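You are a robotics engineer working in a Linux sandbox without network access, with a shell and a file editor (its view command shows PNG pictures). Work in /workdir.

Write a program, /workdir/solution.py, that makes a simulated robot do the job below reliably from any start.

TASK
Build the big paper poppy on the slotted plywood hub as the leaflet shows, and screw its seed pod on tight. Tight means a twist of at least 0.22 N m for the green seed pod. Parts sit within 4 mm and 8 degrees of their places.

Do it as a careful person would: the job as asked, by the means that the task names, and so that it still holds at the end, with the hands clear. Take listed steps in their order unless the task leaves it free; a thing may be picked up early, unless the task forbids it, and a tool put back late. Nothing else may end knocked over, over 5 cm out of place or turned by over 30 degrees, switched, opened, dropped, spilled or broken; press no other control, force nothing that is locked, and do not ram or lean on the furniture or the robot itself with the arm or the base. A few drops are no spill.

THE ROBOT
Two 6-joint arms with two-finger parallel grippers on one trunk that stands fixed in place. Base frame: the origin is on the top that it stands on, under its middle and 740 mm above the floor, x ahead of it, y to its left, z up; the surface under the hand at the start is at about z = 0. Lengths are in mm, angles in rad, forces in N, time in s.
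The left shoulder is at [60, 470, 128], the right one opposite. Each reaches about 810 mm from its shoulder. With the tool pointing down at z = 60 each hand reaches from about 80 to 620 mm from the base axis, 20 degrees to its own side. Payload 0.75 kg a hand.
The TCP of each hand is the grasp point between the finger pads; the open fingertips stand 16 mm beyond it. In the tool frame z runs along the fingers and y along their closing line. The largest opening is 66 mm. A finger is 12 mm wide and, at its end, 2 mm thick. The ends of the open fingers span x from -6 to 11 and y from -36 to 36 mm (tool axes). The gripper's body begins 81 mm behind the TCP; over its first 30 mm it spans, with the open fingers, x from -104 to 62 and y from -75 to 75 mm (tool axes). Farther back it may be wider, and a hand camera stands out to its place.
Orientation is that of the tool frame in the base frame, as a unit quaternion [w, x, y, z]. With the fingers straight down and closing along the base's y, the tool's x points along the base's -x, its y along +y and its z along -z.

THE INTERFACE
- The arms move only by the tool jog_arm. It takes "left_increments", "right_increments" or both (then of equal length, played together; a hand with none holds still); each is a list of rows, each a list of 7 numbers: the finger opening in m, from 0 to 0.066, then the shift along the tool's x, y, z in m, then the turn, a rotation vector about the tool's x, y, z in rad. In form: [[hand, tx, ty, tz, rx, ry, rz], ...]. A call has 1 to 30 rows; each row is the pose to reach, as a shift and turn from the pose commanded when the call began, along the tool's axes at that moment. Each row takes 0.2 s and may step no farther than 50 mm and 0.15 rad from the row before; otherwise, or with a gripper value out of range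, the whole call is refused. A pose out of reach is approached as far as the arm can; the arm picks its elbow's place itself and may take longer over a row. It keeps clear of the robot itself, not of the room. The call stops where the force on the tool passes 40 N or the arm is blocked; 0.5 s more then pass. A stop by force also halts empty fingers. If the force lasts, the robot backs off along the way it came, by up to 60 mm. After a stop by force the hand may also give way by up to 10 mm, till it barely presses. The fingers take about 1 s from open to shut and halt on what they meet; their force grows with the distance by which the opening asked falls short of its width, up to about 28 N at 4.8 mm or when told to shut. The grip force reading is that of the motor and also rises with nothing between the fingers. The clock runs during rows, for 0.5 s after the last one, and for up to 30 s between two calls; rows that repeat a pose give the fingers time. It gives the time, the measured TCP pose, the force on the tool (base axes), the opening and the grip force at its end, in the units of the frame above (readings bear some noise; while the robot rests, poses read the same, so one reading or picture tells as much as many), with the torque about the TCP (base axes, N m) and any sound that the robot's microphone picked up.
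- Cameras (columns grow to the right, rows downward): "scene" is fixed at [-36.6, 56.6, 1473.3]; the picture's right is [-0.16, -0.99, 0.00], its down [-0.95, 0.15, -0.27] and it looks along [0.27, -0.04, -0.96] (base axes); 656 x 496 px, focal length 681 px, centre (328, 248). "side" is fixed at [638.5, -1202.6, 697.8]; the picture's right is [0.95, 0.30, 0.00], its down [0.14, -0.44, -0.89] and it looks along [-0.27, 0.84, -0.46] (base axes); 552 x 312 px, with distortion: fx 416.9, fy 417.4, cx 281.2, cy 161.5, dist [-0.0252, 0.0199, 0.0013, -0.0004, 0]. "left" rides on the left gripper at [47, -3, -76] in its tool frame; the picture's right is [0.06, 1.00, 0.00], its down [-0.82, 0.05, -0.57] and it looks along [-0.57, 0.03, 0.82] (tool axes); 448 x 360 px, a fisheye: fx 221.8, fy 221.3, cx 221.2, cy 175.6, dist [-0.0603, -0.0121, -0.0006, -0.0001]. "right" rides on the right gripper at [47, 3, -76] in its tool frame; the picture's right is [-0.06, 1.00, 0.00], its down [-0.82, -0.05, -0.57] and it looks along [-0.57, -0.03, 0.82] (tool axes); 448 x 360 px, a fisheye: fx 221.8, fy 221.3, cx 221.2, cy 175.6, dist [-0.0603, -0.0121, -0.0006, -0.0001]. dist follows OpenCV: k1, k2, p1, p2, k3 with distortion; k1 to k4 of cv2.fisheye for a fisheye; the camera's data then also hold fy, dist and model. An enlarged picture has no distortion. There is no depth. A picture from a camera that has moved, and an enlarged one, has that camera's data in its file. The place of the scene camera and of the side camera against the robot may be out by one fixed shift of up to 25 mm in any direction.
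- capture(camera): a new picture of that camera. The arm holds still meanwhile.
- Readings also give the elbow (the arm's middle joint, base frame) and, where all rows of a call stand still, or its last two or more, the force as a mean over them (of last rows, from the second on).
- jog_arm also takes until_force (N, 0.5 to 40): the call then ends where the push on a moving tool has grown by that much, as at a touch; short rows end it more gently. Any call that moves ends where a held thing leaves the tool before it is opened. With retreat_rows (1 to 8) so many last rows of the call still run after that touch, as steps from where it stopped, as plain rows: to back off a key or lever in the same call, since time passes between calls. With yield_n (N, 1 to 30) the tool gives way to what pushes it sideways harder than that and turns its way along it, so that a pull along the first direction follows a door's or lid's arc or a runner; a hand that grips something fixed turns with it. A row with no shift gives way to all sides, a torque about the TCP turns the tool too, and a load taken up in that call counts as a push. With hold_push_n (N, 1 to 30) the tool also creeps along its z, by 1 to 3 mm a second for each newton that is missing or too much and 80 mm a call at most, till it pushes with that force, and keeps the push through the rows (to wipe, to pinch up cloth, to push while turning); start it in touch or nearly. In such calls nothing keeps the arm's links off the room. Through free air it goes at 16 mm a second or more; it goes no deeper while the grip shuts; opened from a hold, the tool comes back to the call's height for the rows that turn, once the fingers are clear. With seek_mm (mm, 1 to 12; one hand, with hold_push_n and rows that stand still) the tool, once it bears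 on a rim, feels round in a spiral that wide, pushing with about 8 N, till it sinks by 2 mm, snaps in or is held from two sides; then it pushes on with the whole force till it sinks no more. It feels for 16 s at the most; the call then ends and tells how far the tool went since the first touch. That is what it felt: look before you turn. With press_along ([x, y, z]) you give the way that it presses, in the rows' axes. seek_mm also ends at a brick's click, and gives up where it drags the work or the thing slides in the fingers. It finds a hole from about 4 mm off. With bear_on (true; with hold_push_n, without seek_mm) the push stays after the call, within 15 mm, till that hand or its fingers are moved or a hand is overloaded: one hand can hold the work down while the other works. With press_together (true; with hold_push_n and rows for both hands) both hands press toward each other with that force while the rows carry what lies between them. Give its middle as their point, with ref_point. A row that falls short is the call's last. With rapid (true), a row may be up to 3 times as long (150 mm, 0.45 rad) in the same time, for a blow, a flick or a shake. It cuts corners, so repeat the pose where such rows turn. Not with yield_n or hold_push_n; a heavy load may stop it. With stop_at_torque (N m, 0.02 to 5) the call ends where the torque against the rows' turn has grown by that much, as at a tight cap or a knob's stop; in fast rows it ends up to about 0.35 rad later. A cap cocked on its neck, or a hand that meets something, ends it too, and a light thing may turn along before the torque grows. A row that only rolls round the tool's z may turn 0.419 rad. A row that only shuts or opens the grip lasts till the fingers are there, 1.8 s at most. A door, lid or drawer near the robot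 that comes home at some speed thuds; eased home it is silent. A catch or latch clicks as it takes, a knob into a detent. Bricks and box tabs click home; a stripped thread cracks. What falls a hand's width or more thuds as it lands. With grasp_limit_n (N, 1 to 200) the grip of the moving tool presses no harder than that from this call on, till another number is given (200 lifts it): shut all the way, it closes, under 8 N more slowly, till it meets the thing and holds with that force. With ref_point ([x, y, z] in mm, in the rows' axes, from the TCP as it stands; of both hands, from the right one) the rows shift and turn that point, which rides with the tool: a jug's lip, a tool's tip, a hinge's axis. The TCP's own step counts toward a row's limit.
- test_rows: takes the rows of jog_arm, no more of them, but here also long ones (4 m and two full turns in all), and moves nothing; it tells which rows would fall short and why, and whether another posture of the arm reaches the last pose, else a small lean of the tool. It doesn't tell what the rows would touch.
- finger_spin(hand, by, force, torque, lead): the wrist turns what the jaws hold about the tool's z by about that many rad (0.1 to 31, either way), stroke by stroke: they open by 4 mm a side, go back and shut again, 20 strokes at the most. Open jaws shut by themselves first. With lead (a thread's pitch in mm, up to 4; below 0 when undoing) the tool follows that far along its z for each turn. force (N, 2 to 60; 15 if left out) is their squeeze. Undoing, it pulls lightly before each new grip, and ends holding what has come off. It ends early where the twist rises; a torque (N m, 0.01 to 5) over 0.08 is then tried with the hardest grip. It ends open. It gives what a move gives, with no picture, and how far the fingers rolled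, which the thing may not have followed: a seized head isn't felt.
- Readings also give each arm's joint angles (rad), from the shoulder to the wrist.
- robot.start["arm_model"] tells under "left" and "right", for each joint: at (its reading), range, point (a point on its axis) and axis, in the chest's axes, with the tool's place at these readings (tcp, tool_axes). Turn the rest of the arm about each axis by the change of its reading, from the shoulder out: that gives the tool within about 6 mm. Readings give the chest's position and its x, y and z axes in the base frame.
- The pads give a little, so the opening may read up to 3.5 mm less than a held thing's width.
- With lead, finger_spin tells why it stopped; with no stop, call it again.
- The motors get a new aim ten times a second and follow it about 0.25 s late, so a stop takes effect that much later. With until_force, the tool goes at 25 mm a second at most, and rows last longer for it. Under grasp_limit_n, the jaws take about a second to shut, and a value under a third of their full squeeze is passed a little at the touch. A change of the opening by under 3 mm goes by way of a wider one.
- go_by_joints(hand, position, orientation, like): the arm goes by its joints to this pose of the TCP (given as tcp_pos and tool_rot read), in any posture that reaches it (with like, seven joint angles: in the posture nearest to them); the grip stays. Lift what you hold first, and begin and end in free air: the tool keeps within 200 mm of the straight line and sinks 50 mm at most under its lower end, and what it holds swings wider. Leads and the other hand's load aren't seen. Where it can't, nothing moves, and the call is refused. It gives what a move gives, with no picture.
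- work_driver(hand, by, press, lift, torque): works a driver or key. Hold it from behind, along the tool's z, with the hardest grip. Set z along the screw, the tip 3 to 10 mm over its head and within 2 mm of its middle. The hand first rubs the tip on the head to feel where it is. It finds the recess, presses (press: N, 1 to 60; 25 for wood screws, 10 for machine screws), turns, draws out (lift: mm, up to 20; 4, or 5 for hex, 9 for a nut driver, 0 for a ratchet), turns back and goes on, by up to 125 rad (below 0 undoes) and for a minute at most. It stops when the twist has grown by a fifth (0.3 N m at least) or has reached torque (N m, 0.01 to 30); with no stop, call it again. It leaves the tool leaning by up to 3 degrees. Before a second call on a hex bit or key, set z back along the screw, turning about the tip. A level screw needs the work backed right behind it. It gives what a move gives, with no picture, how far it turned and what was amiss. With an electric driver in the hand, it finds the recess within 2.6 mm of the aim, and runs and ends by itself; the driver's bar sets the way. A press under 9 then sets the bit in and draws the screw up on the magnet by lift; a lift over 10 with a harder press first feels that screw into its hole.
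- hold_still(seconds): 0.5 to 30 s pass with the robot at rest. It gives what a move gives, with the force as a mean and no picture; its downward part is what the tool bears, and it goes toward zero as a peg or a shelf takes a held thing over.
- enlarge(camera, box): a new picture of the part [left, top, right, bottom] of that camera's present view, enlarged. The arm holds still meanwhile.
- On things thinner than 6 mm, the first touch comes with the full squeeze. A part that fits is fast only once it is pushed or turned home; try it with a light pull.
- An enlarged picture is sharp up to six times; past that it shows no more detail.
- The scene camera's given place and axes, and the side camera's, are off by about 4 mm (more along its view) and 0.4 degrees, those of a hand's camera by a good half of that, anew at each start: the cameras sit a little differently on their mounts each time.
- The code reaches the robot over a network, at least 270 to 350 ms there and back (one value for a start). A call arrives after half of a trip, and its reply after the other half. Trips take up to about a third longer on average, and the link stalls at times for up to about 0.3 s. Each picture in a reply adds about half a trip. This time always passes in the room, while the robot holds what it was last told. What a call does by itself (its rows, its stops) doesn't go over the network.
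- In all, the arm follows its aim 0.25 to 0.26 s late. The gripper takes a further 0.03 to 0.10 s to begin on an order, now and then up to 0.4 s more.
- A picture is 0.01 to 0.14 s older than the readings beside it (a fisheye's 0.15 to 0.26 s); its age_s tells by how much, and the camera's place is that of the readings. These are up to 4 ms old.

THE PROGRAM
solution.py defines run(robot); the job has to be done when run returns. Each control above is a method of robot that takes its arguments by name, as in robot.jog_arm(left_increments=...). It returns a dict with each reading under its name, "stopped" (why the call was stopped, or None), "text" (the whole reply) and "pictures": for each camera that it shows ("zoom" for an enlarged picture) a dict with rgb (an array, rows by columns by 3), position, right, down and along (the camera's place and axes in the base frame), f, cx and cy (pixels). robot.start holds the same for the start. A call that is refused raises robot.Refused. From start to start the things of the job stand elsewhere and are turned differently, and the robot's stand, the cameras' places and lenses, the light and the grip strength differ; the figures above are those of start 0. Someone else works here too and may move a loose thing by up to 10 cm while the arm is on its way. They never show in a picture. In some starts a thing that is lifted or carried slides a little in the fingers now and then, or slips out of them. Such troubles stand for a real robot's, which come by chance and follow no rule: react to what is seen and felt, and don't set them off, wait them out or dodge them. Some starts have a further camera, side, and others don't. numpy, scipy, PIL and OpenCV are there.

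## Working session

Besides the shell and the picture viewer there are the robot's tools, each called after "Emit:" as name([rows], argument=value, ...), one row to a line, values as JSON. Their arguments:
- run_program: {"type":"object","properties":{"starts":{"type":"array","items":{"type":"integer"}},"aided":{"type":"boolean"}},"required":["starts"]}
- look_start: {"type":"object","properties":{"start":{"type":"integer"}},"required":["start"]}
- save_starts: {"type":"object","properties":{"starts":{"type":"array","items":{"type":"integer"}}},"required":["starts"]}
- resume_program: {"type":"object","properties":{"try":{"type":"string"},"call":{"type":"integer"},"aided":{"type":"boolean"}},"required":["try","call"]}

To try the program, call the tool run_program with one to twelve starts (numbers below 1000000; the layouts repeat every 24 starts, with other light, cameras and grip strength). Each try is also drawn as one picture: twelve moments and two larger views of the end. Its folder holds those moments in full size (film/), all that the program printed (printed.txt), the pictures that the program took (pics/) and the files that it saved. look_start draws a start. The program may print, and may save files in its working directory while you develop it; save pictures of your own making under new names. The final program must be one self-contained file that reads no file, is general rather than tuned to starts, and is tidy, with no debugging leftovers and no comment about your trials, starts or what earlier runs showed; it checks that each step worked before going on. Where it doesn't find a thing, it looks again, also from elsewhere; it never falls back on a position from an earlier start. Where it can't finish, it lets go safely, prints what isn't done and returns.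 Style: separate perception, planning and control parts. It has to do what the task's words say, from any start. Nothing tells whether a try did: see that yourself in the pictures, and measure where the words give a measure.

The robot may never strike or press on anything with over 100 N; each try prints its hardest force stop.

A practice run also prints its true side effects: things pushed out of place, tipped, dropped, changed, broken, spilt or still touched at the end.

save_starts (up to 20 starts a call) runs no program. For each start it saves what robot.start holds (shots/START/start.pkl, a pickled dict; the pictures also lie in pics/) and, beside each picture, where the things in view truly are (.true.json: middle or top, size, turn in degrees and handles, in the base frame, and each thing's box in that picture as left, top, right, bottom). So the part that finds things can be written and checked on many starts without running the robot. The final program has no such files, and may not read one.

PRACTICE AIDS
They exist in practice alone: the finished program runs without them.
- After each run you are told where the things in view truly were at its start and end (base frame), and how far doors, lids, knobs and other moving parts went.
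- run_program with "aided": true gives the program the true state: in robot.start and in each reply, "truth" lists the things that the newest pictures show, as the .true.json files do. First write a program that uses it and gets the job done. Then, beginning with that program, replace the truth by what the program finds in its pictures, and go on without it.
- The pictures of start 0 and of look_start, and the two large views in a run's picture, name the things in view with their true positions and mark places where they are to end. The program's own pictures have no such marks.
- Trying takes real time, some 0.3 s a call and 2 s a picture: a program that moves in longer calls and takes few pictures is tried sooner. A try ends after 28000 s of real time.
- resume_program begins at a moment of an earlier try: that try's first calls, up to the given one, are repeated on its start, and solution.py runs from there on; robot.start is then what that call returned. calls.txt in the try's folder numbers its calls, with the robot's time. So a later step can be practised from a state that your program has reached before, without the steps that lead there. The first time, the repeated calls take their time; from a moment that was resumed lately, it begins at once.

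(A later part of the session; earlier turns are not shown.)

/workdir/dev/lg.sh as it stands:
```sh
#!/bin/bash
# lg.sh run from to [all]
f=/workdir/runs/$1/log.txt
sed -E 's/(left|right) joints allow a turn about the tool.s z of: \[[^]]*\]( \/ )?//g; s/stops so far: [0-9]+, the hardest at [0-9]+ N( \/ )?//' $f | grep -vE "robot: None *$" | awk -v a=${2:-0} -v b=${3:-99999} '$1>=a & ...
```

```bash
cd /workdir/dev; cp final_048.py ../solution.py; ./lg.sh 050_start225 0 9999 | grep -E "PLAN|STEP|PRINT|not allowed|SURVEY|inspected|onward" | cut -c1-170 | tail -90
```

```text
 959 SURVEY 59 missing ['small', 'small', 'ring'] hub [407.2 -159.3 0.2 | yaw 52.4 tilt 0.0] l[ 145 -103    2] l[159 327   2] s[ 515 -479    4]
 970 SURVEY 60 missing ['small', 'small'] hub [407.2 -159.3 0.2 | yaw 52.4 tilt 0.0] l[ 145 -103    2] l[159 327   2] s[ 515 -479    4]
 986 SURVEY 61 missing ['small', 'small'] hub [407.2 -159.3 0.2 | yaw 52.4 tilt 0.0] l[159 327   2] s[ 515 -479    4] s[ 442 -318   12]
1002 SURVEY 62 missing ['small', 'small'] hub [407.2 -159.3 0.2 | yaw 52.4 tilt 0.0] l[159 327   2] s[ 515 -479    4] s[ 442 -318   12]
1018 SURVEY 63 missing ['small', 'small'] hub [407.2 -159.3 0.2 | yaw 52.4 tilt 0.0] l[159 327   2] s[ 515 -479    4] s[ 442 -318   12]
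1031 SURVEY 64 missing ['small', 'small'] hub [407.2 -159.3 0.2 | yaw 52.4 tilt 0.0] l[159 327   2] s[ 515 -479    4] s[ 442 -318   12]
1041 SURVEY 65 missing ['small', 'small'] hub [407.2 -159.3 0.2 | yaw 52.4 tilt 0.0] l[159 327   2] s[ 515 -479    4] s[ 431 -314   12]
1054 SURVEY 66 missing ['small', 'small'] hub [407.2 -159.3 0.2 | yaw 52.4 tilt 0.0] l[159 327   2] s[ 515 -479    4] s[ 431 -314   12]
1067 SURVEY 67 missing ['small', 'small'] hub [407.2 -159.3 0.2 | yaw 52.4 tilt 0.0] l[159 327   2] s[ 515 -479    4] s[ 431 -314   12]
1077 SURVEY 68 missing ['small', 'small'] hub [407.2 -159.3 0.2 | yaw 52.4 tilt 0.0] l[159 327   2] s[ 515 -479    4] s[ 431 -314   12]
1084 SURVEY 69 missing ['small'] hub [407.2 -159.3 0.2 | yaw 52.4 tilt 0.0] l[159 327   2] s[ 515 -479    4] s[ 431 -314   12]
1097 SURVEY 70 missing [] hub [407.2 -159.3 0.2 | yaw 52.4 tilt 0.0] l[159 327   2] s[ 515 -479    4] s[ 431 -314   12]
1097 PLAN fit right large [149.7 -98.9 2.2 | yaw -138.0 tilt 22.0]->6 [448.4 -191.0 4.2 | yaw -37.6 tilt 0.0] cost 0.5 lean 12
1119   inspected [150.2 -104.3 -1.4 | yaw -139.1 tilt 21.4] T[141.6 -96.4 5.3 | yaw -137.0 tilt 24.0]
1119 PLAN fit right large [150.2 -104.3 -1.4 | yaw -139.1 tilt 21.4]->6 [448.4 -191.0 4.2 | yaw -37.6 tilt 0.0] cost 0.5 lean 12
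1170 STEP call 473 fitted ['0', '2', '6']
1179 SURVEY 71 missing ['small', 'small'] hub [406.4 -158.0 0.2 | yaw 53.1 tilt 0.0] l[159 327   2] s[ 515 -479    4] s[ 442 -319   12]
1179 SURVEY 72 missing ['small', 'small', 'ring'] hub [406.4 -158.0 0.2 | yaw 53.1 tilt 0.0] l[159 327   2] s[ 515 -479    4] s[ 442 -319   12]
1189 SURVEY 73 missing ['small'] hub [406.4 -158.0 0.2 | yaw 53.1 tilt 0.0] l[159 327   2] s[ 515 -479    4] s[ 442 -319   12]
1205 SURVEY 74 missing ['small', 'small'] hub [406.4 -158.0 0.2 | yaw 53.1 tilt 0.0] l[159 327   2] s[ 515 -479    4] s[ 442 -319   12]
1221 SURVEY 75 missing ['small'] hub [406.4 -158.0 0.2 | yaw 53.1 tilt 0.0] l[159 327   2] s[ 515 -479    4] s[ 442 -319   12]
1239 SURVEY 76 missing ['small'] hub [406.4 -158.0 0.2 | yaw 53.1 tilt 0.0] l[159 327   2] s[ 515 -479    4] s[ 442 -319   12]
1251 SURVEY 77 missing ['small'] hub [406.4 -158.0 0.2 | yaw 53.1 tilt 0.0] l[159 327   2] s[ 515 -479    4] s[ 442 -319   12]
1261 SURVEY 78 missing ['small', 'small'] hub [406.4 -158.0 0.2 | yaw 53.1 tilt 0.0] l[159 327   2] s[ 515 -479    4] s[ 442 -319   12]
1274 SURVEY 79 missing ['small', 'small'] hub [406.4 -158.0 0.2 | yaw 53.1 tilt 0.0] l[159 327   2] s[ 515 -479    4] s[ 442 -319   12]
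1287 SURVEY 80 missing ['small', 'small'] hub [406.4 -158.0 0.2 | yaw 53.1 tilt 0.0] l[159 327   2] s[ 515 -479    4] s[ 442 -319   12]
1297 SURVEY 81 missing ['small', 'small'] hub [406.4 -158.0 0.2 | yaw 53.1 tilt 0.0] l[159 327   2] s[ 515 -479    4] s[ 442 -319   12]
1305 SURVEY 82 missing ['small'] hub [406.4 -158.0 0.2 | yaw 53.1 tilt 0.0] l[159 327   2] s[ 515 -479    4] s[ 429 -313   12]
1318 SURVEY 83 missing ['small'] hub [406.4 -158.0 0.2 | yaw 53.1 tilt 0.0] l[159 327   2] s[ 515 -479    4] s[ 429 -313   12]
1337 SURVEY 84 missing [] hub [406.4 -158.0 0.2 | yaw 53.1 tilt 0.0] l[159 327   2] s[ 515 -479    4] s[ 429 -313   12]
1337 PLAN shift left large [158.7 327.3 2.2 | yaw -129.0 tilt 22.0]->None [98.9 75.4 2.2 | yaw 20.0 tilt 22.0] cost 2.3 lean 4
1356   inspected [167.8 322.6 5.1 | yaw -128.5 tilt 21.5] T[156.5 331.8 1.2 | yaw -128.0 tilt 22.0]
1356 PLAN shift left large [167.8 322.6 5.1 | yaw -128.5 tilt 21.5]->None [98.9 75.4 2.2 | yaw 20.0 tilt 22.0] cost 1.6 lean 4
1380   onward (None, array([99., 75.])) grip (-0.2 -0.9 0.1 deg, 1.50 0.08 -0.71 mm)
1391 STEP call 557 fitted ['0', '2', '6']
1399 SURVEY 85 missing ['small', 'small'] hub [406.4 -158.0 0.2 | yaw 53.1 tilt 0.0] l[99 75  2] s[ 515 -479    4] s[ 442 -318   12]
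1399 SURVEY 86 missing ['small', 'small', 'ring'] hub [406.4 -158.0 0.2 | yaw 53.1 tilt 0.0] l[99 75  2] s[ 515 -479    4] s[ 442 -318   12]
1409 SURVEY 87 missing ['small', 'small'] hub [406.4 -158.0 0.2 | yaw 53.1 tilt 0.0] l[99 75  2] s[ 515 -479    4] s[ 442 -318   12]
1426 SURVEY 88 missing ['small', 'small'] hub [406.4 -158.0 0.2 | yaw 53.1 tilt 0.0] l[99 75  2] s[ 515 -479    4] s[ 442 -318   12]
1442 SURVEY 89 missing ['small', 'small'] hub [406.4 -158.0 0.2 | yaw 53.1 tilt 0.0] l[99 75  2] s[ 515 -479    4] s[ 442 -318   12]
1458 SURVEY 90 missing ['small', 'small'] hub [406.4 -158.0 0.2 | yaw 53.1 tilt 0.0] l[99 75  2] s[ 515 -479    4] s[ 442 -318   12]
1470 SURVEY 91 missing ['small', 'small'] hub [406.4 -158.0 0.2 | yaw 53.1 tilt 0.0] l[99 75  2] s[ 515 -479    4] s[ 442 -318   12]
1481 SURVEY 92 missing ['small', 'small'] hub [406.4 -158.0 0.2 | yaw 53.1 tilt 0.0] l[99 75  2] s[ 515 -479    4] s[ 442 -318   12]
1494 SURVEY 93 missing ['small', 'small'] hub [406.4 -158.0 0.2 | yaw 53.1 tilt 0.0] l[99 75  2] s[ 515 -479    4] s[ 442 -318   12]
1506 SURVEY 94 missing ['small', 'small'] hub [406.4 -158.0 0.2 | yaw 53.1 tilt 0.0] l[99 75  2] s[ 515 -479    4] s[ 442 -318   12]
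1517 SURVEY 95 missing ['small', 'small'] hub [406.4 -158.0 0.2 | yaw 53.1 tilt 0.0] l[99 75  2] s[ 515 -479    4] s[ 442 -318   12]
1524 SURVEY 96 missing ['small'] hub [406.4 -158.0 0.2 | yaw 53.1 tilt 0.0] l[99 75  2] s[ 515 -479    4] s[ 431 -312   12]
1537 SURVEY 97 missing ['small'] hub [406.4 -158.0 0.2 | yaw 53.1 tilt 0.0] l[99 75  2] s[ 515 -479    4] s[ 431 -312   12]
1555 SURVEY 98 missing ['small'] hub [406.4 -158.0 0.2 | yaw 53.1 tilt 0.0] l[99 75  2] s[ 515 -479    4] s[ 431 -312   12]
1555 PLAN fit right large [98.9 75.4 2.2 | yaw 20.0 tilt 22.0]->4 [375.2 -199.6 4.2 | yaw -126.9 tilt 0.0] cost 1.1 lean 12
1562   inspected [104.6 79.9 2.1 | yaw 20.4 tilt 21.0] T[92.6 81.7 1.2 | yaw 21.0 tilt 22.0]
1562 PLAN fit right large [104.6 79.9 2.1 | yaw 20.4 tilt 21.0]->4 [375.2 -199.6 4.2 | yaw -126.9 tilt 0.0] cost 1.1 lean 12
1626 STEP call 657 fitted ['0', '2', '4', '6']
1633 SURVEY 99 missing ['small', 'small'] hub [406.3 -156.5 0.7 | yaw 52.9 tilt 0.0] s[ 515 -479    4] s[ 442 -319   12] p[122  -8   0]
1633 SURVEY 100 missing ['small', 'small', 'ring'] hub [406.3 -156.5 0.7 | yaw 52.9 tilt 0.0] s[ 515 -479    4] s[ 442 -319   12] p[122  -8   0]
1644 SURVEY 101 missing ['small', 'small'] hub [406.3 -156.5 0.7 | yaw 52.9 tilt 0.0] s[ 515 -479    4] s[ 442 -319   12] p[122  -8   0]
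1660 SURVEY 102 missing ['small', 'small'] hub [406.3 -156.5 0.7 | yaw 52.9 tilt 0.0] s[ 515 -479    4] s[ 442 -319   12] p[122  -8   0]
1676 SURVEY 103 missing ['small'] hub [406.3 -156.5 0.7 | yaw 52.9 tilt 0.0] s[ 515 -479    4] s[ 442 -319   12] p[122  -8   0]
1691 SURVEY 104 missing ['small'] hub [406.3 -156.5 0.7 | yaw 52.9 tilt 0.0] s[ 515 -479    4] s[ 442 -319   12] p[122  -8   0]
1704 SURVEY 105 missing ['small'] hub [406.3 -156.5 0.7 | yaw 52.9 tilt 0.0] s[ 515 -479    4] s[ 442 -319   12] p[122  -8   0]
1714 SURVEY 106 missing ['small', 'small'] hub [406.3 -156.5 0.7 | yaw 52.9 tilt 0.0] s[ 515 -479    4] s[ 431 -313   12] p[122  -8   0]
1727 SURVEY 107 missing ['small', 'small'] hub [406.3 -156.5 0.7 | yaw 52.9 tilt 0.0] s[ 515 -479    4] s[ 431 -313   12] p[122  -8   0]
1739 SURVEY 108 missing ['small', 'small'] hub [406.3 -156.5 0.7 | yaw 52.9 tilt 0.0] s[ 515 -479    4] s[ 431 -313   12] p[122  -8   0]
1750 SURVEY 109 missing ['small', 'small'] hub [406.3 -156.5 0.7 | yaw 52.9 tilt 0.0] s[ 515 -479    4] s[ 431 -313   12] p[122  -8   0]
1757 SURVEY 110 missing ['small'] hub [406.3 -156.5 0.7 | yaw 52.9 tilt 0.0] s[ 515 -479    4] s[ 431 -313   12] p[122  -8   0]
1770 SURVEY 111 missing ['small'] hub [406.3 -156.5 0.7 | yaw 52.9 tilt 0.0] s[ 515 -479    4] s[ 431 -313   12] p[122  -8   0]
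1788 SURVEY 112 missing [] hub [406.3 -156.5 0.7 | yaw 52.9 tilt 0.0] s[ 515 -479    4] s[ 431 -313   12] p[122  -8   0]
1788 PLAN fit right small [430.8 -312.8 12.0 | yaw -90.0 tilt 5.0]->1 [402.5 -128.8 4.7 | yaw 97.9 tilt 0.0] cost 0.6 lean 12
1796   inspected [433.5 -315.2 14.2 | yaw -89.0 tilt 5.9] T[434.4 -304.8 12.4 | yaw -88.0 tilt 5.0]
1796 PLAN fit right small [433.5 -315.2 14.2 | yaw -89.0 tilt 5.9]->1 [402.5 -128.8 4.7 | yaw 97.9 tilt 0.0] cost 0.6 lean 12
1854 STEP call 754 fitted ['0', '1', '2', '4', '6']
1865 SURVEY 113 missing ['small', 'small'] hub [406.2 -158.7 0.4 | yaw 53.5 tilt 0.0] s[ 515 -479    4] p[122  -8   0] r[ 221 -177    0]
1865 SURVEY 114 missing ['small', 'small', 'ring'] hub [406.2 -158.7 0.4 | yaw 53.5 tilt 0.0] s[ 515 -479    4] p[122  -8   0]
1875 SURVEY 115 missing ['small', 'small'] hub [406.2 -158.7 0.4 | yaw 53.5 tilt 0.0] s[ 515 -479    4] p[122  -8   0] r[ 225 -189    0]
1892 SURVEY 116 missing ['small', 'small'] hub [406.2 -158.7 0.4 | yaw 53.5 tilt 0.0] s[ 515 -479    4] p[122  -8   0] r[ 225 -189    0]
1908 SURVEY 117 missing ['small'] hub [406.2 -158.7 0.4 | yaw 53.5 tilt 0.0] s[ 515 -479    4] p[122  -8   0] r[ 225 -189    0]
1923 SURVEY 118 missing ['small'] hub [406.2 -158.7 0.4 | yaw 53.5 tilt 0.0] s[ 515 -479    4] p[122  -8   0] r[ 225 -189    0]
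1936 SURVEY 119 missing ['small'] hub [406.2 -158.7 0.4 | yaw 53.5 tilt 0.0] s[ 515 -479    4] p[122  -8   0] r[ 225 -189    0]
1946 SURVEY 120 missing ['small', 'small'] hub [406.2 -158.7 0.4 | yaw 53.5 tilt 0.0] s[ 515 -479    4] p[122  -8   0] r[ 221 -177    0]
1958 SURVEY 121 missing ['small', 'small'] hub [406.2 -158.7 0.4 | yaw 53.5 tilt 0.0] s[ 515 -479    4] p[122  -8   0] r[ 221 -177    0]
1971 SURVEY 122 missing ['small', 'small'] hub [406.2 -158.7 0.4 | yaw 53.5 tilt 0.0] s[ 515 -479    4] p[122  -8   0] r[ 221 -177    0]
1981 SURVEY 123 missing ['small', 'small'] hub [406.2 -158.7 0.4 | yaw 53.5 tilt 0.0] s[ 515 -479    4] p[122  -8   0] r[ 221 -177    0]
1989 SURVEY 124 missing ['small'] hub [406.2 -158.7 0.4 | yaw 53.5 tilt 0.0] s[ 515 -479    4] p[122  -8   0] r[ 221 -177    0]
2002 SURVEY 125 missing ['small'] hub [406.2 -158.7 0.4 | yaw 53.5 tilt 0.0] s[ 515 -479    4] p[122  -8   0] r[ 221 -177    0]
2020 SURVEY 126 missing ['small'] hub [406.2 -158.7 0.4 | yaw 53.5 tilt 0.0] s[ 515 -479    4] p[122  -8   0] r[ 221 -177    0]
2020 PLAN fit right small [514.8 -479.0 3.9 | yaw -78.0 tilt 41.0]->7 [433.9 -154.6 4.4 | yaw 8.5 tilt 0.0] cost 0.6 lean 12
2027   inspected [504.7 -475.7 2.5 | yaw -79.7 tilt 39.0] T[510.3 -462.9 3.3 | yaw -79.0 tilt 41.0]
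2027 PLAN fit right small [504.7 -475.7 2.5 | yaw -79.7 tilt 39.0]->7 [433.9 -154.6 4.4 | yaw 8.5 tilt 0.0] cost 0.6 lean 12
2075 STEP call 846 fitted ['0', '1', '2', '4', '6', '7']
2075 PRINT dev limit
```

View /workdir/runs/050_start225/film.png

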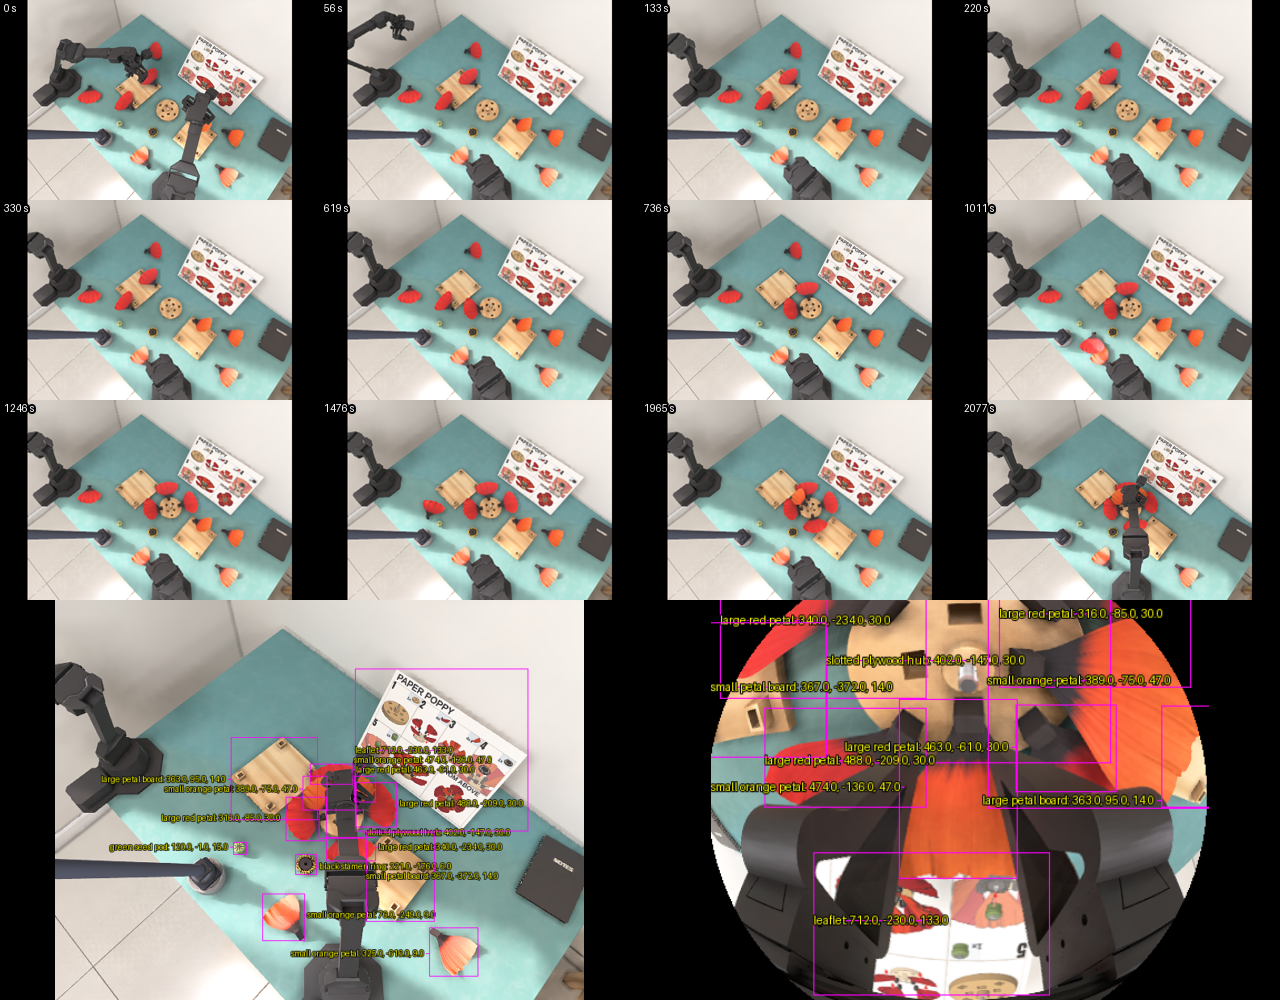

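```bash
cd /workdir/dev; cat src/28_world.py; sed -n '/^class View/,$p' src/20_vision.py | sed -n 1,135p; ls ../runs/050_start225/survey*.pkl | head -5
```

```text
class World:
    """What is known of the table: where things are and how far the flower has got."""

    LOW, HIGH, PITCH = np.array([-120.0, -800.0]), np.array([780.0, 800.0]), 2.0

    def __init__(self):
        self.hub, self.fitted, self.loose = None, set(), []
        self.leaflet, self.boards = None, []
        self.phantoms = []  # parts that seemed to be there from afar, and weren't on a closer look
        self.ground, self.table = None, None  # a map of where things may be put, and the table top's outline

    def open_places(self, kind=None):
        return [place for place, (belongs, _) in PLACES.items() if place not in self.fitted and kind in (None, belongs)]

    def due(self):
        """The loose parts of the kind that the leaflet asks for next."""
        return [part for part in self.loose if part.kind == PLACES[self.open_places()[0]][0]]

    def place_of(self, part):
        """The open place that a part counted as loose has in fact gone into, if any."""
        for place in self.open_places(part.kind) * (part in self.due()):
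            seat = self.hub.pose @ RESTING[place][1]
            turn = np.linalg.norm(difference(seat, part.pose)[:3]) if part.kind in BLADES else tilt(part.pose)
            x, y, z = carry(inverse(seat), part.pose[:3, 3])
            if turn < 7 * DEG and np.hypot(x, y) < 4 and z < 12:
                return place
        return None

    def missing(self):
        """The kinds of the things that are still to be found."""
        wanted = Counter(PLACES[place][0] for place in self.open_places()) - Counter(part.kind for part in self.loose)
        return ["hub"] * (self.hub is None) + list(wanted.elements())

    def map_fixtures(self, view):
        """Find the table top, the leaflet and the boards in a view of the whole table."""
        chart = Chart(view, self.LOW, self.HIGH, 0.0, self.PITCH)
        self.ground = cv2.morphologyEx((chart.material == TABLE).astype(np.uint8), cv2.MORPH_OPEN, np.ones((3, 3))) > 0
        self.table = self.LOW + self.PITCH * cv2.convexHull(cv2.findNonZero(self.ground.astype(np.uint8)))[:, 0]
        coarse = Chart(view, self.LOW, self.HIGH, 0.0, 2 * self.PITCH)
        leaflet = search_leaflet(coarse)
        self.leaflet = leaflet.pose if leaflet.score > 0.3 else None
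        self.boards = search_boards(self.table_only(coarse))

    def edge_gap(self, point):
        """How far a point is from the table's edge."""
        return cv2.pointPolygonTest(self.table.astype(np.float32), tuple(map(float, point)), True)

    def table_only(self, chart):
        """The chart without the leaflet's drawings and without what lies beyond the table's edges."""
        table = [Patch(np.c_[self.table, np.zeros(len(self.table))], "table", True)]
        chart = chart.without(~chart.region(table, np.eye(4), 5))
        return chart if self.leaflet is None else chart.less([Patch(leaflet_face(), "card", True)], self.leaflet, 8)

    def unexplained(self, chart, save=None):
        """The chart without the leaflet and without all known parts save one."""
        chart = self.table_only(chart)
        for part in [self.hub] * (self.hub is not None) + self.loose:
            if part is not save:
                chart = chart.less(self.figure(part), part.pose)
        return chart

    def figure(self, part):
        return flower_figure(self.fitted) if part.kind == "hub" else FIGURES[part.kind]

    def off_boards(self, chart):
        """The chart without the boards' wood, which looks like the hub's."""
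        for board in self.boards:
            region = chart.region(board_figure(board.half), board.pose, 5)
            chart = chart.without(region & np.isin(chart.material, (PALE, BROWN)))
        return chart

    def review(self, view):
        """Forget what a view belies, and look in it for what is missing."""
        chart = self.table_only(Chart(view, self.LOW, self.HIGH, 10.0, self.PITCH))
        for part in [self.hub] * (self.hub is not None) + self.loose:
            match = chart.match(self.figure(part), part.pose, 16)
            if match.clash > 0.22:
                self.forget(part)
            elif match.score > 0.5 and distance(match.pose, part.pose) > 12:
                part.pose = match.pose
        if self.hub is None:
            self.hub = self.spot_hub(self.unexplained(chart))
        if self.hub is not None:
            self.review_slots(chart)
        if set(BLADES) & set(self.missing()):
            for kind, match in search_petals(self.unexplained(chart)):
                self.take_in(kind, self.supported(kind, match.pose))
        for kind in {"ring", "pod"} & set(self.missing()):
            self.take_in(kind, self.spot_round(chart, kind, (330, 0), 700))
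        for part in [self.hub] * (self.hub is not None) + self.loose:
            self.ground |= chart.region(self.figure(part), part.pose, 12)
        self.ground |= chart.material == TABLE

    def review_slots(self, chart):
        """Strike off fitted petals that aren't there, and take in missing ones that seem to stand in a slot."""
        for slot in range(len(SLOTS)):
            kind, seat = RESTING[slot]
            match = chart.match(FIGURES[kind], self.hub.pose @ seat, 16 if slot in self.fitted else 6)
            if match.clash > 0.5:
                self.fitted.discard(slot)
            elif match.score > 0.6 and slot not in self.fitted:
                self.take_in(kind, self.hub.pose @ seat)

    def take_in(self, kind, pose):
        """Count a find as a loose part if one of its kind is missing, and if it isn't known to be a phantom."""
        others = [part for part in self.phantoms + self.loose if part.kind == kind]
        if pose is not None and kind in self.missing() and all(distance(part.pose, pose) > 20 for part in others):
            self.loose.append(Part(kind, pose))

    def spot_hub(self, chart):
        """The hub with its rough pose, on the table or else on a board; or None."""
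        for ground, least in ((self.off_boards(chart), 0.35), (chart, 0.62)):
            match = search_flower(ground, self.fitted, (330, 0), 700)
            if match.score > least:
                return Part("hub", match.pose)
        return None

    def spot_round(self, chart, kind, point, reach, save=None):
        """The rough pose of the ring or the pod, on the table or else fallen into the flower; or None."""
        match = search_round(self.unexplained(chart, save), kind, point, reach)
        if match.score > 0.5:
            return match.pose
        if self.hub is None:
            return None
        if kind == "ring":
            flower = chart.region([Patch(circle(FLOWER_RADIUS, BOSS_TOP), "table", True)], self.hub.pose, 5)
            cells = anther_cells(chart.without(~flower))
            if cells is not None:
                return shift(*chart.point(cells.mean(0), BOSS_TOP + RING_TOP)[:2], BOSS_TOP)
        match = chart.match(FIGURES[kind], shift(z=BOSS_TOP) @ self.hub.pose, FLOWER_RADIUS - 30)
        return match.pose if match.score > (0.15 if kind == "pod" else 0.5) else None

    def forget(self, part):
        if part is self.hub:
            self.hub = None
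        elif part in self.loose:
            self.loose.remove(part)

    def supported(self, kind, pose):
        """A petal's rough pose, made upright in a slot or a socket and lying anywhere else."""
        for slot in self.open_places(kind) * (self.hub is not None):
            seat = self.hub.pose @ RESTING[slot][1]
            if distance(seat, pose) < 20 and abs(wrap(heading(pose) - heading(seat))) < 0.15:
                return seat
        for board in self.boards:
            square = abs(wrap(heading(pose) - heading(board.pose), np.pi / 2)) < 0.15
            for socket in board.sockets():
                if square and np.linalg.norm((socket - pose[:3, 3])[:2]) < 22:
                    return frame(rot_z(heading(pose)) @ rot_y(SOCKET_PITCH), socket)
        return BLADES[kind].laid(pose)
class View:
    """A picture with the best estimate of its camera's pose; a hand's also has the arm's angles and tool."""

    def __init__(self, picture, pose, gains, angles=None, tool=None):
        self.rgb = cv2.GaussianBlur(np.asarray(picture["rgb"], np.float32), (0, 0), 0.6) * gains
        self.size = np.array(self.rgb.shape[1::-1])
        self.focal = np.array([picture["f"], picture.get("fy", picture["f"])], float)
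        self.centre = np.array([picture["cx"], picture["cy"]], float) - 0.5
        self.fisheye = np.array(picture["dist"], float) if picture.get("model") == "fisheye" else None
        self.pose, self.angles, self.tool = pose, angles, tool
        self.glare = 0.975 * max(np.percentile(self.rgb[..., 0], 99.5), 205 * gains[0])  # where red burns out
        self.covered = np.full(self.rgb.shape[:2], self.fisheye is not None, np.uint8)
        cv2.circle(self.covered, tuple(map(int, self.centre)), int(0.98 * self.focal[0]), 0, -1)

    def project(self, points):
        local = (np.asarray(points, float) - self.pose[:3, 3]) @ self.pose[:3, :3]
        if self.fisheye is None:
            return self.centre + self.focal * local[..., :2] / np.maximum(local[..., 2:], 1.0)
        radius = np.maximum(np.linalg.norm(local[..., :2], axis=-1, keepdims=True), 1e-9)
        angle = np.minimum(np.arctan2(radius, local[..., 2:]), 1.6)
        bent = angle * (1 + sum(k * angle ** (2 * n + 2) for n, k in enumerate(self.fisheye)))
        return self.centre + self.focal * local[..., :2] * bent / radius

    def scale(self, point):
        """Pixels per mm at a point."""
        return self.focal[0] / np.linalg.norm(point - self.pose[:3, 3])

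    def colours(self, pixels, image=None):
        pixels = np.asarray(pixels, np.float32)
        return cv2.remap(self.rgb if image is None else image, pixels[..., 0], pixels[..., 1],
                         cv2.INTER_LINEAR, borderMode=cv2.BORDER_REPLICATE)

    def shows(self, pixels, covered=None):
        inside = ((pixels >= 2) & (pixels <= self.size - 3)).all(-1)
        at = np.clip(np.rint(pixels), 0, self.size - 1).astype(int)
        return inside & ((self.covered if covered is None else covered)[at[..., 1], at[..., 0]] == 0)

    def paint(self, mask, points, convex=True, grow=0):
        """Fill the projected outline of some points into a mask."""
        pixels = np.clip(np.rint(self.project(points)), -8000, 8000).astype(np.int32)
        polygon = cv2.convexHull(pixels) if convex else pixels
        cv2.fillPoly(mask, [polygon], 1)
        if grow >= 1:
            cv2.polylines(mask, [polygon], True, 1, int(2 * grow) + 1)
        return mask

    def cover(self, points, convex=True, margin=1.0):
        """Note that something stands in the way here."""
        self.paint(self.covered, points, convex, margin * self.scale(np.mean(points, 0)))


# An outline is a set of marks on a part's edges. Each has a place, the edge's direction, a direction
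# into the part, the feature that is higher inside than outside, and how exactly the shape is known.
Marks = namedtuple("Marks", "points along inward feature spread")
Fit = namedtuple("Fit", "pose share count firmness")
DARK, RED, WOOD, LIGHT, GREEN = range(5)


def features(rgb):
    red, green, blue = rgb[..., 0], rgb[..., 1], rgb[..., 2]
    return np.stack([-np.maximum(red, green), red - green, red - blue, (red + green + blue) / 3,
                     np.clip(np.minimum(green - blue, 1.5 * green - 1.25 * red), 0, None)], -1)


def marks(points, along, inward, feature, spread, keep=slice(None)):
    count = len(points)
    whole = (points, np.broadcast_to(along, (count, 3)), np.broadcast_to(inward, (count, 3)),
             np.broadcast_to(feature, count), np.broadcast_to(spread, count))
    return Marks(*(column[keep] for column in whole))


def joined(parts):
    return Marks(*(np.concatenate(column) for column in zip(*parts)))


def placed(pose, mark):
    return mark._replace(points=carry(pose, mark.points), along=mark.along @ pose[:3, :3].T,
                         inward=mark.inward @ pose[:3, :3].T)


def circle_marks(radius, height, feature, spread, count=48, hole=False, keep=None):
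    points = circle(radius, height, count)
    outward = circle(1.0, 0.0, count)
    return marks(points, np.cross(UP, outward), outward if hole else -outward, feature, spread,
                 slice(None) if keep is None else keep(points, outward))


def inside_polygon(points, polygon):
    a, b = polygon[:, None], np.roll(polygon, 1, 0)[:, None]
    spans = (a[..., 1] > points[:, 1]) != (b[..., 1] > points[:, 1])
    crossing = a[..., 0] + (points[:, 1] - a[..., 1]) * (b[..., 0] - a[..., 0]) / (b[..., 1] - a[..., 1] + 1e-12)
    return (spans & (points[:, 0] < crossing)).sum(0) % 2 == 1


def seen_from(eye, points):
    """Points as an eye sees them that looks at the frame's origin."""
    ahead = unit(-eye)
    right = unit(np.cross(ahead, (0.13, 0.99, 0.05) if abs(ahead[1]) < 0.8 else (0.99, 0.13, 0.05)))
    rays = points - eye
    return np.c_[rays @ right, rays @ np.cross(ahead, right)] / np.maximum(rays @ ahead, 1.0)[:, None]


def peg_marks(eye):
    """The silhouette of the peg, a box with rounded edges."""
    middle, half = np.array([0, 0, PEG_HEIGHT / 2]), np.r_[PEG_HALF, PEG_HEIGHT / 2] - PEG_BEVEL
    axes, parts = np.eye(3), []
    for run, one, two in ((0, 1, 2), (1, 0, 2), (2, 0, 1)):
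        for first, second in ((1, 1), (1, -1), (-1, 1), (-1, -1)):
            foot = middle + first * half[one] * axes[one] + second * half[two] * axes[two]
            if (first * (eye - foot)[one] > 0) != (second * (eye - foot)[two] > 0):
                outward = unit(np.cross(axes[run], eye - foot))
                outward *= np.sign(outward @ (first * axes[one] + second * axes[two]))
                steps = np.linspace(-0.88, 0.88, int(half[run] * 1.2)) * half[run]
                parts.append(marks(foot + PEG_BEVEL * outward + np.outer(steps, axes[run]),
                                   axes[run], -outward, DARK, 0.08))
    return joined(parts)


def petal_outline(kind):
    blade = BLADES[kind]
    along = np.r_[np.linspace(0.05, 0.19, 6), np.linspace(0.32, 0.97, 18)]
    edge, run = blade.side(along), unit(blade.side(along, 1))
    inward = unit((blade.spine(along) - edge) * (1.6, 1, 1.6))
    sides = [marks(edge * flip, run * flip, inward * flip, np.where(along < 0.25, DARK, RED), 0.45)
             for flip in ((1, 1, 1), (1, -1, 1))]
    across = np.linspace(0.03, 0.97, 24)
    rim = marks(blade.rim(across), unit(blade.rim(across, 1)), unit(blade.root - blade.rim(across)), RED, 2.0)
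    paper = joined(sides + [rim])

    def outline(eye):
        peg = peg_marks(eye)
        corners = cv2.convexHull(seen_from(eye, PEG_CORNERS * (1.2, 1.15, 1)).astype(np.float32))[:, 0]
        clear_peg = ~inside_polygon(seen_from(eye, peg.points - peg.inward), seen_from(eye, blade.border))
        clear_paper = ~inside_polygon(seen_from(eye, paper.points), corners)
        return joined([marks(*peg, clear_peg), marks(*paper, clear_paper)])
../runs/050_start225/survey001.pkl
../runs/050_start225/survey002.pkl
../runs/050_start225/survey003.pkl
../runs/050_start225/survey004.pkl
../runs/050_start225/survey005.pkl
```

```bash
cd /workdir/dev; cat src/24_search.py; cat t_reg.py t_regcmp.py
```

```text
# What a pixel shows ...
UNKNOWN, TABLE, PALE, CRIMSON, SCARLET, ORANGE, BLACK, LIME, BROWN = range(9)
# ... and how well that agrees with each shade that a part's figure is drawn in.
AGREEMENT = {name: np.array(row, np.float32) for name, row in {
    "large": (0, -1.5, -1.5, 1.0, 1.0, -0.3, 0, 0, 0),
    "small": (0, -1.5, -1.0, -0.3, 1.0, 1.0, 0, 0, 0),
    "black": (0, -1.5, -1.5, -0.2, -0.2, -0.5, 1.0, -1.0, 0),
    "wood": (0, -1.5, 1.0, 0, 0, 0, 0, 0, 0),
    "slot": (0, -3.0, -4.0, 0, 0, 0, 4.0, 0, 4.0),
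    "anthers": (0, -1.0, 0, -1.0, -1.0, -0.5, 0.2, 0.5, 1.0),
    "green": (0, -0.7, -0.3, -1.0, -1.0, -1.0, -0.3, 1.0, 0),
    "card": (0, -1.5, 0, 0, 0, 0, 0, 0, 0),
    "table": (0, 1.0, -0.5, 0, 0, 0, 0, 0, 0),
    "clear": (0, 1.0, 0.6, 0, 0, 0, -0.7, 0, 0),
    "halo": (0, 0.3, 0, -0.2, -0.2, -0.2, -0.2, -0.2, 0)}.items()}
SHADES = list(AGREEMENT)
TABLE_COLOUR = np.array([130.0, 168.0, 160.0])
PLAIN_COLOURS = np.float32([TABLE_COLOUR] * 3 + [(200, 40, 30)] * 3 + [(40, 40, 40), (150, 200, 90), TABLE_COLOUR])

Patch = namedtuple("Patch", "points shade convex")
Match = namedtuple("Match", "score pose clash")


def hue_saturation_value(rgb):
    hue, saturation, value = cv2.split(cv2.cvtColor(np.ascontiguousarray(rgb, np.float32) / 255, cv2.COLOR_RGB2HSV))
    return (hue + 60) % 360 - 60, saturation, value


def white_balance(picture):
    """The gains that give the table top its usual colour in a camera's pictures."""
    hue, saturation, value = hue_saturation_value(picture["rgb"])
    table = (hue > 125) & (hue < 215) & (saturation > 0.12) & (value > 0.2)
    return (TABLE_COLOUR / np.median(picture["rgb"][table], 0) if table.sum() > 200 else np.ones(3)).astype(np.float32)


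def classify(rgb, glare, spot=0):
    """The material at each pixel; warm patches up to spot pixels wide that are darker than all round are brown."""
    hue, saturation, value = hue_saturation_value(rgb)
    vivid = (hue < 24) & (saturation > 0.45)
    faded = (hue < 18) & (saturation > np.interp(hue, (8, 18), (0.22, 0.38))) & (value > 0.6)
    exposure = rgb[..., 0] / glare
    glaring = (hue < 45) & (saturation > 0.5) & (exposure > 1)
    washed_out = (hue < np.interp(saturation, (0.2, 0.3, 0.42), (38, 31, 27))) & (saturation > 0.2) & (exposure > 0.93)
    paper = (hue > -25) & (value > 0.3) & (vivid | faded | glaring | washed_out)
    green = (hue > np.where(exposure < 0.7, 55, 66)) & (hue <= 125) & ((exposure < 0.97) | (saturation > 0.28))
    warm = (hue > 20) & (hue < 66) & ~green & (saturation > 0.27)
    sunken = value < 0.8 * cv2.morphologyEx(value, cv2.MORPH_CLOSE, np.ones((spot, spot), np.uint8)) if spot else False
    rules = ((TABLE, (hue > 125) & (hue < 215) & (saturation > 0.11) & (value > 0.23)),
             (BROWN, warm & sunken & (value > 0.2)),
             (CRIMSON, paper & (hue < 5.5)), (SCARLET, paper & (hue < 9)), (ORANGE, paper),
             (LIME, green & (saturation > 0.15) & (value > 0.3)),
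             (BROWN, warm & (value > 0.26) & (value < 0.5)),
             (BLACK, value < np.where(saturation < 0.2, 0.5, 0.41)))
    return np.select([mask for _, mask in rules], [material for material, _ in rules], PALE).astype(np.uint8)


def plain(view):
    """The view in flat colours, without shadows or grain for an outline to catch on."""
    flat = copy.copy(view)
    flat.rgb = cv2.GaussianBlur(PLAIN_COLOURS[classify(view.rgb, view.glare)], (0, 0), 1.0)
    return flat


def petal_figure(kind):
    blade = BLADES[kind]
    return [Patch(blade.border, "black", False), Patch(blade.coloured, kind, False), Patch(PEG_CORNERS, "black", True)]


FIGURES = {"large": petal_figure("large"), "small": petal_figure("small"),
           "ring": [Patch(drum(RING_RADIUS, 0, 8), "anthers", True), Patch(circle(RING_CORE, RING_TOP), "black", True)],
           "pod": [Patch(np.concatenate([circle(*ring) for ring in POD_PROFILE]), "green", True)]}


def flower_figure(fitted):
    """The hub with what has been fitted to it."""
    figure = [Patch(drum(HUB_RADIUS, 0, HUB_TOP, 36), "wood", True)]
    figure += [Patch(carry(slot, rectangle(*SLOT_HALF, HUB_TOP - SLOT_FLOOR)), "slot", True) for slot in SLOTS]
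    figure += [Patch(drum(BOSS_RADIUS, HUB_TOP, BOSS_TOP), "wood", True)]
    return figure + [patch._replace(points=carry(pose, patch.points))
                     for place, (kind, pose) in RESTING.items() if place in fitted for patch in FIGURES[kind]]


def leaflet_face(top=LEAFLET_HEIGHT, half=LEAFLET_HALF):
    return np.array([(z * np.tan(LEAFLET_LEAN), y, z) for y, z in ((half, 0), (half, top), (-half, top), (-half, 0))])


class Chart:
    """A view redrawn as a map of the materials on a level plane; rows run along y and columns along x."""

    def __init__(self, view, low, high, height=10.0, pitch=2.0):
        self.eye, self.low, self.height, self.pitch = view.pose[:3, 3], np.array(low, float), height, pitch
        x, y = np.meshgrid(np.arange(low[0], high[0], pitch), np.arange(low[1], high[1], pitch))
        pixels = view.project(np.dstack([x, y, np.full_like(x, height, dtype=float)]))
        steep = np.hypot(x - self.eye[0], y - self.eye[1]) < 2 * (self.eye[2] - height)
        self.rgb = view.colours(pixels)
        self.material = classify(self.rgb, view.glare, int(28 / pitch)) * (view.shows(pixels) & steep)

    @classmethod
    def around(cls, view, point, radius, height=10.0, pitch=2.0):
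        return cls(view, point[:2] - radius, point[:2] + radius, height, pitch)

    def cells(self, points):
        """Where points in space appear on the chart."""
        rays = points - self.eye
        reach = (self.height - self.eye[2]) / np.minimum(rays[:, 2:], -20.0)
        return (self.eye[:2] + reach * rays[:, :2] - self.low) / self.pitch

    def point(self, cell, height):
        """The point at some height that appears in a cell."""
        ray = np.r_[self.low + np.multiply(cell, self.pitch), self.height] - self.eye
        return self.eye + ray * (height - self.eye[2]) / ray[2]

    def polygons(self, figure, pose):
        for patch in figure:
            corners = np.rint(self.cells(carry(pose, patch.points)) * 8).astype(np.int32)
            yield cv2.convexHull(corners)[:, 0] if patch.convex else corners

    def region(self, figure, pose, margin):
        mask = np.zeros_like(self.material)
        for polygon in self.polygons(figure, pose):
            cv2.fillPoly(mask, [polygon], 1, shift=3)
            cv2.polylines(mask, [polygon], True, 1, int(2 * margin / self.pitch), shift=3)
        return mask > 0

    def without(self, mask):
        """The chart with a region that is accounted for taken off."""
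        rest = copy.copy(self)
        rest.material = self.material * ~mask
        return rest

    def less(self, figure, pose, margin=5.0):
        return self.without(self.region(figure, pose, margin))

    def match(self, figure, pose, reach):
        """Shift a figure by up to reach mm to where it agrees best; a score of 1 is full agreement."""
        polygons = list(self.polygons(figure, pose))
        halo, play = int(8 / self.pitch), int(reach / self.pitch)
        corner = np.concatenate(polygons).min(0) // 8 - halo
        size = np.concatenate(polygons).max(0) // 8 + halo + 2 - corner
        drawing = np.full(size[::-1], 255, np.uint8)
        for polygon, patch in zip(polygons, figure):
            cv2.fillPoly(drawing, [(polygon - 8 * corner).astype(np.int32)], SHADES.index(patch.shade), shift=3)
        near = cv2.erode(drawing, cv2.getStructuringElement(cv2.MORPH_ELLIPSE, (2 * halo + 1,) * 2)) < 255
        drawing[near & (drawing == 255)] = SHADES.index("halo")
        window = cv2.warpAffine(self.material, np.c_[np.eye(2), play - corner], tuple(map(int, size + 2 * play)),
                                flags=cv2.INTER_NEAREST, borderValue=UNKNOWN)
        layers = [(AGREEMENT[SHADES[k]], (drawing == k).astype(np.float32)) for k in np.unique(drawing)[:-1]]
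        full = sum(weights.max() * mask.sum() for weights, mask in layers)
        scores = sum(cv2.matchTemplate(weights[window], mask, cv2.TM_CCORR) for weights, mask in layers)
        ramp = np.abs(np.arange(-play, play + 1)) * 1e-6 * full
        _, top, _, (column, row) = cv2.minMaxLoc(scores - ramp - ramp[:, None])
        under = window[row:row + size[1], column:column + size[0]]
        clash = -sum((np.minimum(weights, 0)[under] * mask).sum() for weights, mask in layers)
        nearness = (self.eye[2] - carry(pose, figure[0].points)[:, 2].mean()) / (self.eye[2] - self.height)
        return Match(top / full, shift(*(np.array([column, row]) - play) * self.pitch * nearness) @ pose, clash / full)

    def search(self, figure, poses, reach, turns=(0,)):
        """The best match among some poses, refined by small turns about the figure's middle."""
        best = max((self.match(figure, pose, reach) for pose in poses), key=lambda match: match.score)
        middle = shift(*carry(best.pose, figure[0].points.mean(0)))
        turned = [middle @ frame(rot_z(turn * DEG)) @ inverse(middle) @ best.pose for turn in turns]
        return max((self.match(figure, pose, min(reach, 20 + reach / 10)) for pose in turned),
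                   key=lambda match: match.score)


def headings(point, span, step):
    return [frame(rot_z(yaw * DEG), point) for yaw in np.arange(-span / 2, span / 2, step)]


def search_leaflet(chart):
    front = rectangle(40, LEAFLET_HALF + 50) + (-40, 0, 0)
    figure = [Patch(np.r_[front, leaflet_face(120, LEAFLET_HALF + 50)], "table", True),
              Patch(leaflet_face(160), "card", True)]
    return chart.search(figure, headings((550, 0, 0), 60, 5), 300, range(-3, 4))


def board_figure(half):
    return [Patch(rectangle(*half, BOARD_TOP), "wood", True)]


def search_boards(chart):
    """Both boards; either size is tried first, since petals may hide which is which."""
    tries = []
    for halves in (BOARD_HALVES, BOARD_HALVES[::-1]):
        rest, matches = chart, {}
        for half in halves:
            figure = [Patch(rectangle(half[0] + 15, half[1] + 15), "table", True)] + board_figure(half)
            matches[half] = rest.search(figure, headings((300, 0, 0), 180, 10), 600, range(-6, 7, 2))
            rest = rest.less(board_figure(half), matches[half].pose)
        tries.append(matches)
    best = max(tries, key=lambda matches: sum(match.score for match in matches.values()))
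    return [Board(match.pose, half) for half, match in best.items() if match.score > 0.25]


def search_round(chart, kind, point, reach):
    """The ring or the pod."""
    surround = Patch(circle((RING_RADIUS if kind == "ring" else POD_RADIUS) + 10, 8), "clear", True)
    return chart.search([surround] + FIGURES[kind], [shift(*point[:2])], reach)


def anther_cells(chart):
    """The cells of the largest cluster of yellow specks on black, or None if that is too small for the ring's."""
    def grown(mask, by):
        return cv2.dilate(mask.astype(np.uint8), np.ones((2 * round(by / chart.pitch) + 1,) * 2))
    hue, saturation, value = hue_saturation_value(chart.rgb)
    yellow = (hue > 43) & (hue < 63) & (saturation > 0.35) & (value > 0.5) & (chart.material != UNKNOWN)
    yellow &= grown(chart.material == BLACK, 4) > 0
    labels = cv2.connectedComponents(grown(yellow, 7))[1]
    cells = np.argwhere(yellow & (labels == np.bincount(labels[yellow], minlength=1).argmax()))[:, ::-1]
    return cells if len(cells) * chart.pitch ** 2 > 120 else None


def search_anthers(chart):
    """Poses at which the ring's anthers would spread as those on a chart do, the likeliest first."""
    def spread(cells):
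        sizes, axes = np.linalg.eigh(np.cov(cells.T))
        return axes * np.sqrt(np.abs(sizes)) @ axes.T

    def misfit(pose):
        return np.linalg.norm(spread(chart.cells(carry(pose, ANTHERS))) - seen)
    cells = anther_cells(chart)
    if cells is None:
        return []
    seen, centred = spread(cells), shift(*-ANTHERS.mean(0))
    choices = [[frame(rot_z(yaw * DEG) @ rot_y(pitch * DEG), chart.point(cells.mean(0), height)) @ centred
                for pitch in range(10, 101, 10) for height in range(15, 90, 10)] for yaw in range(0, 360, 15)]
    return sorted((min(poses, key=misfit) for poses in choices), key=misfit)


def search_flower(chart, fitted, point, reach):
    alike = all((slot in fitted) == ((slot + 2) % 8 in fitted) for slot in range(8))
    poses = headings((*point[:2], 0), 90 if alike else 360, 7.5)
    return chart.search(flower_figure(fitted), poses, reach, (-4, -2, 0, 2, 4))


def search_petals(chart):
    """The kinds and matches of all petals on a chart, the plainest first."""
    found, tried = [], np.zeros_like(chart.material)
    for _ in range(16):
        paper = np.isin(chart.material, (CRIMSON, SCARLET, ORANGE)) & (tried == 0)
        _, depth, _, cell = cv2.minMaxLoc(cv2.distanceTransform(paper.astype(np.uint8), cv2.DIST_L2, 3))
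        if depth * chart.pitch < 10:
            break
        matches = {}
        for kind, blade in BLADES.items():
            poses = [pose for yaw in np.arange(0, 360, 15) * DEG
                     for pose in (blade.lying(yaw), frame(rot_z(yaw) @ rot_y(SOCKET_PITCH), (0, 0, BOARD_TOP)))]
            middles = [carry(pose, blade.middle) for pose in poses]
            poses = [shift(*(chart.point(cell, middle[2]) - middle)) @ pose for pose, middle in zip(poses, middles)]
            matches[kind] = chart.search(FIGURES[kind], poses, 44, (-9, -6, -3, 0, 3, 6, 9))
        kind = max(matches, key=lambda kind: matches[kind].score * np.ptp(BLADES[kind].border[:, 1]))
        if matches[kind].score > 0.3:
            found.append((kind, matches[kind]))
            chart = chart.less(FIGURES[kind], matches[kind].pose)
        cv2.circle(tried, cell, int(depth), 1, -1)
    return sorted(found, key=lambda item: -item[1].score)
import sys,glob
src,kinds,out=sys.argv[1],sys.argv[2].split(','),sys.argv[3]
exec(open('/workdir/dev/lib.py').read().replace('/dev/src/','/dev/%s/'%src))
res={}
for f in sorted(glob.glob('../runs/04[57]_start*/loose*.pkl'))[::int(sys.argv[4]) if len(sys.argv)>4 else 1]:
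    v,w,part,truth=restore(f);v.rgb=v.rgb.astype(np.float32)
    if part.kind not in kinds: continue
    if src=='src': reglare(v)
    fit=sight_loose(v,w,part)
    c=[t for t in truth if part.kind in t['name'] and 'board' not in t['name']]
    if not c: res[f]=(part.kind,fit and fit.share,None,None,None);continue
    mid=lambda pose:carry(pose,(0,0,HEIGHTS[part.kind]/2)) if part.kind in HEIGHTS else pose[:3,3]
    tm=lambda t:np.array(t['centre']) if part.kind in HEIGHTS else truth_pose(t)[:3,3]
    t=min(c,key=lambda t:np.linalg.norm(tm(t)-mid(fit.pose if fit else part.pose)))
    res[f]=(part.kind,fit and round(fit.share,2),round(float(np.linalg.norm(tm(t)-mid(fit.pose if fit else part.pose)))),fit and round(tilt(fit.pose)/DEG),t.get('tilt',0))
pickle.dump(res,open(out,'wb'))
import pickle,sys
a,b=[pickle.load(open(f,'rb')) for f in sys.argv[1:3]]
def good(r): return bool(r[1]) and r[2] is not None and r[2]<16 and (r[0] in('large','small') or abs(r[3]-r[4])<20)
print(len(a),'good',sum(map(good,a.values())),sum(map(good,b.values())))
for f in a:
    if not good(b[f]) and (b[f][1] or (b[f][2] or 999)<100) or good(a[f])!=good(b[f]) : print(f[8:],a[f],b[f])
```

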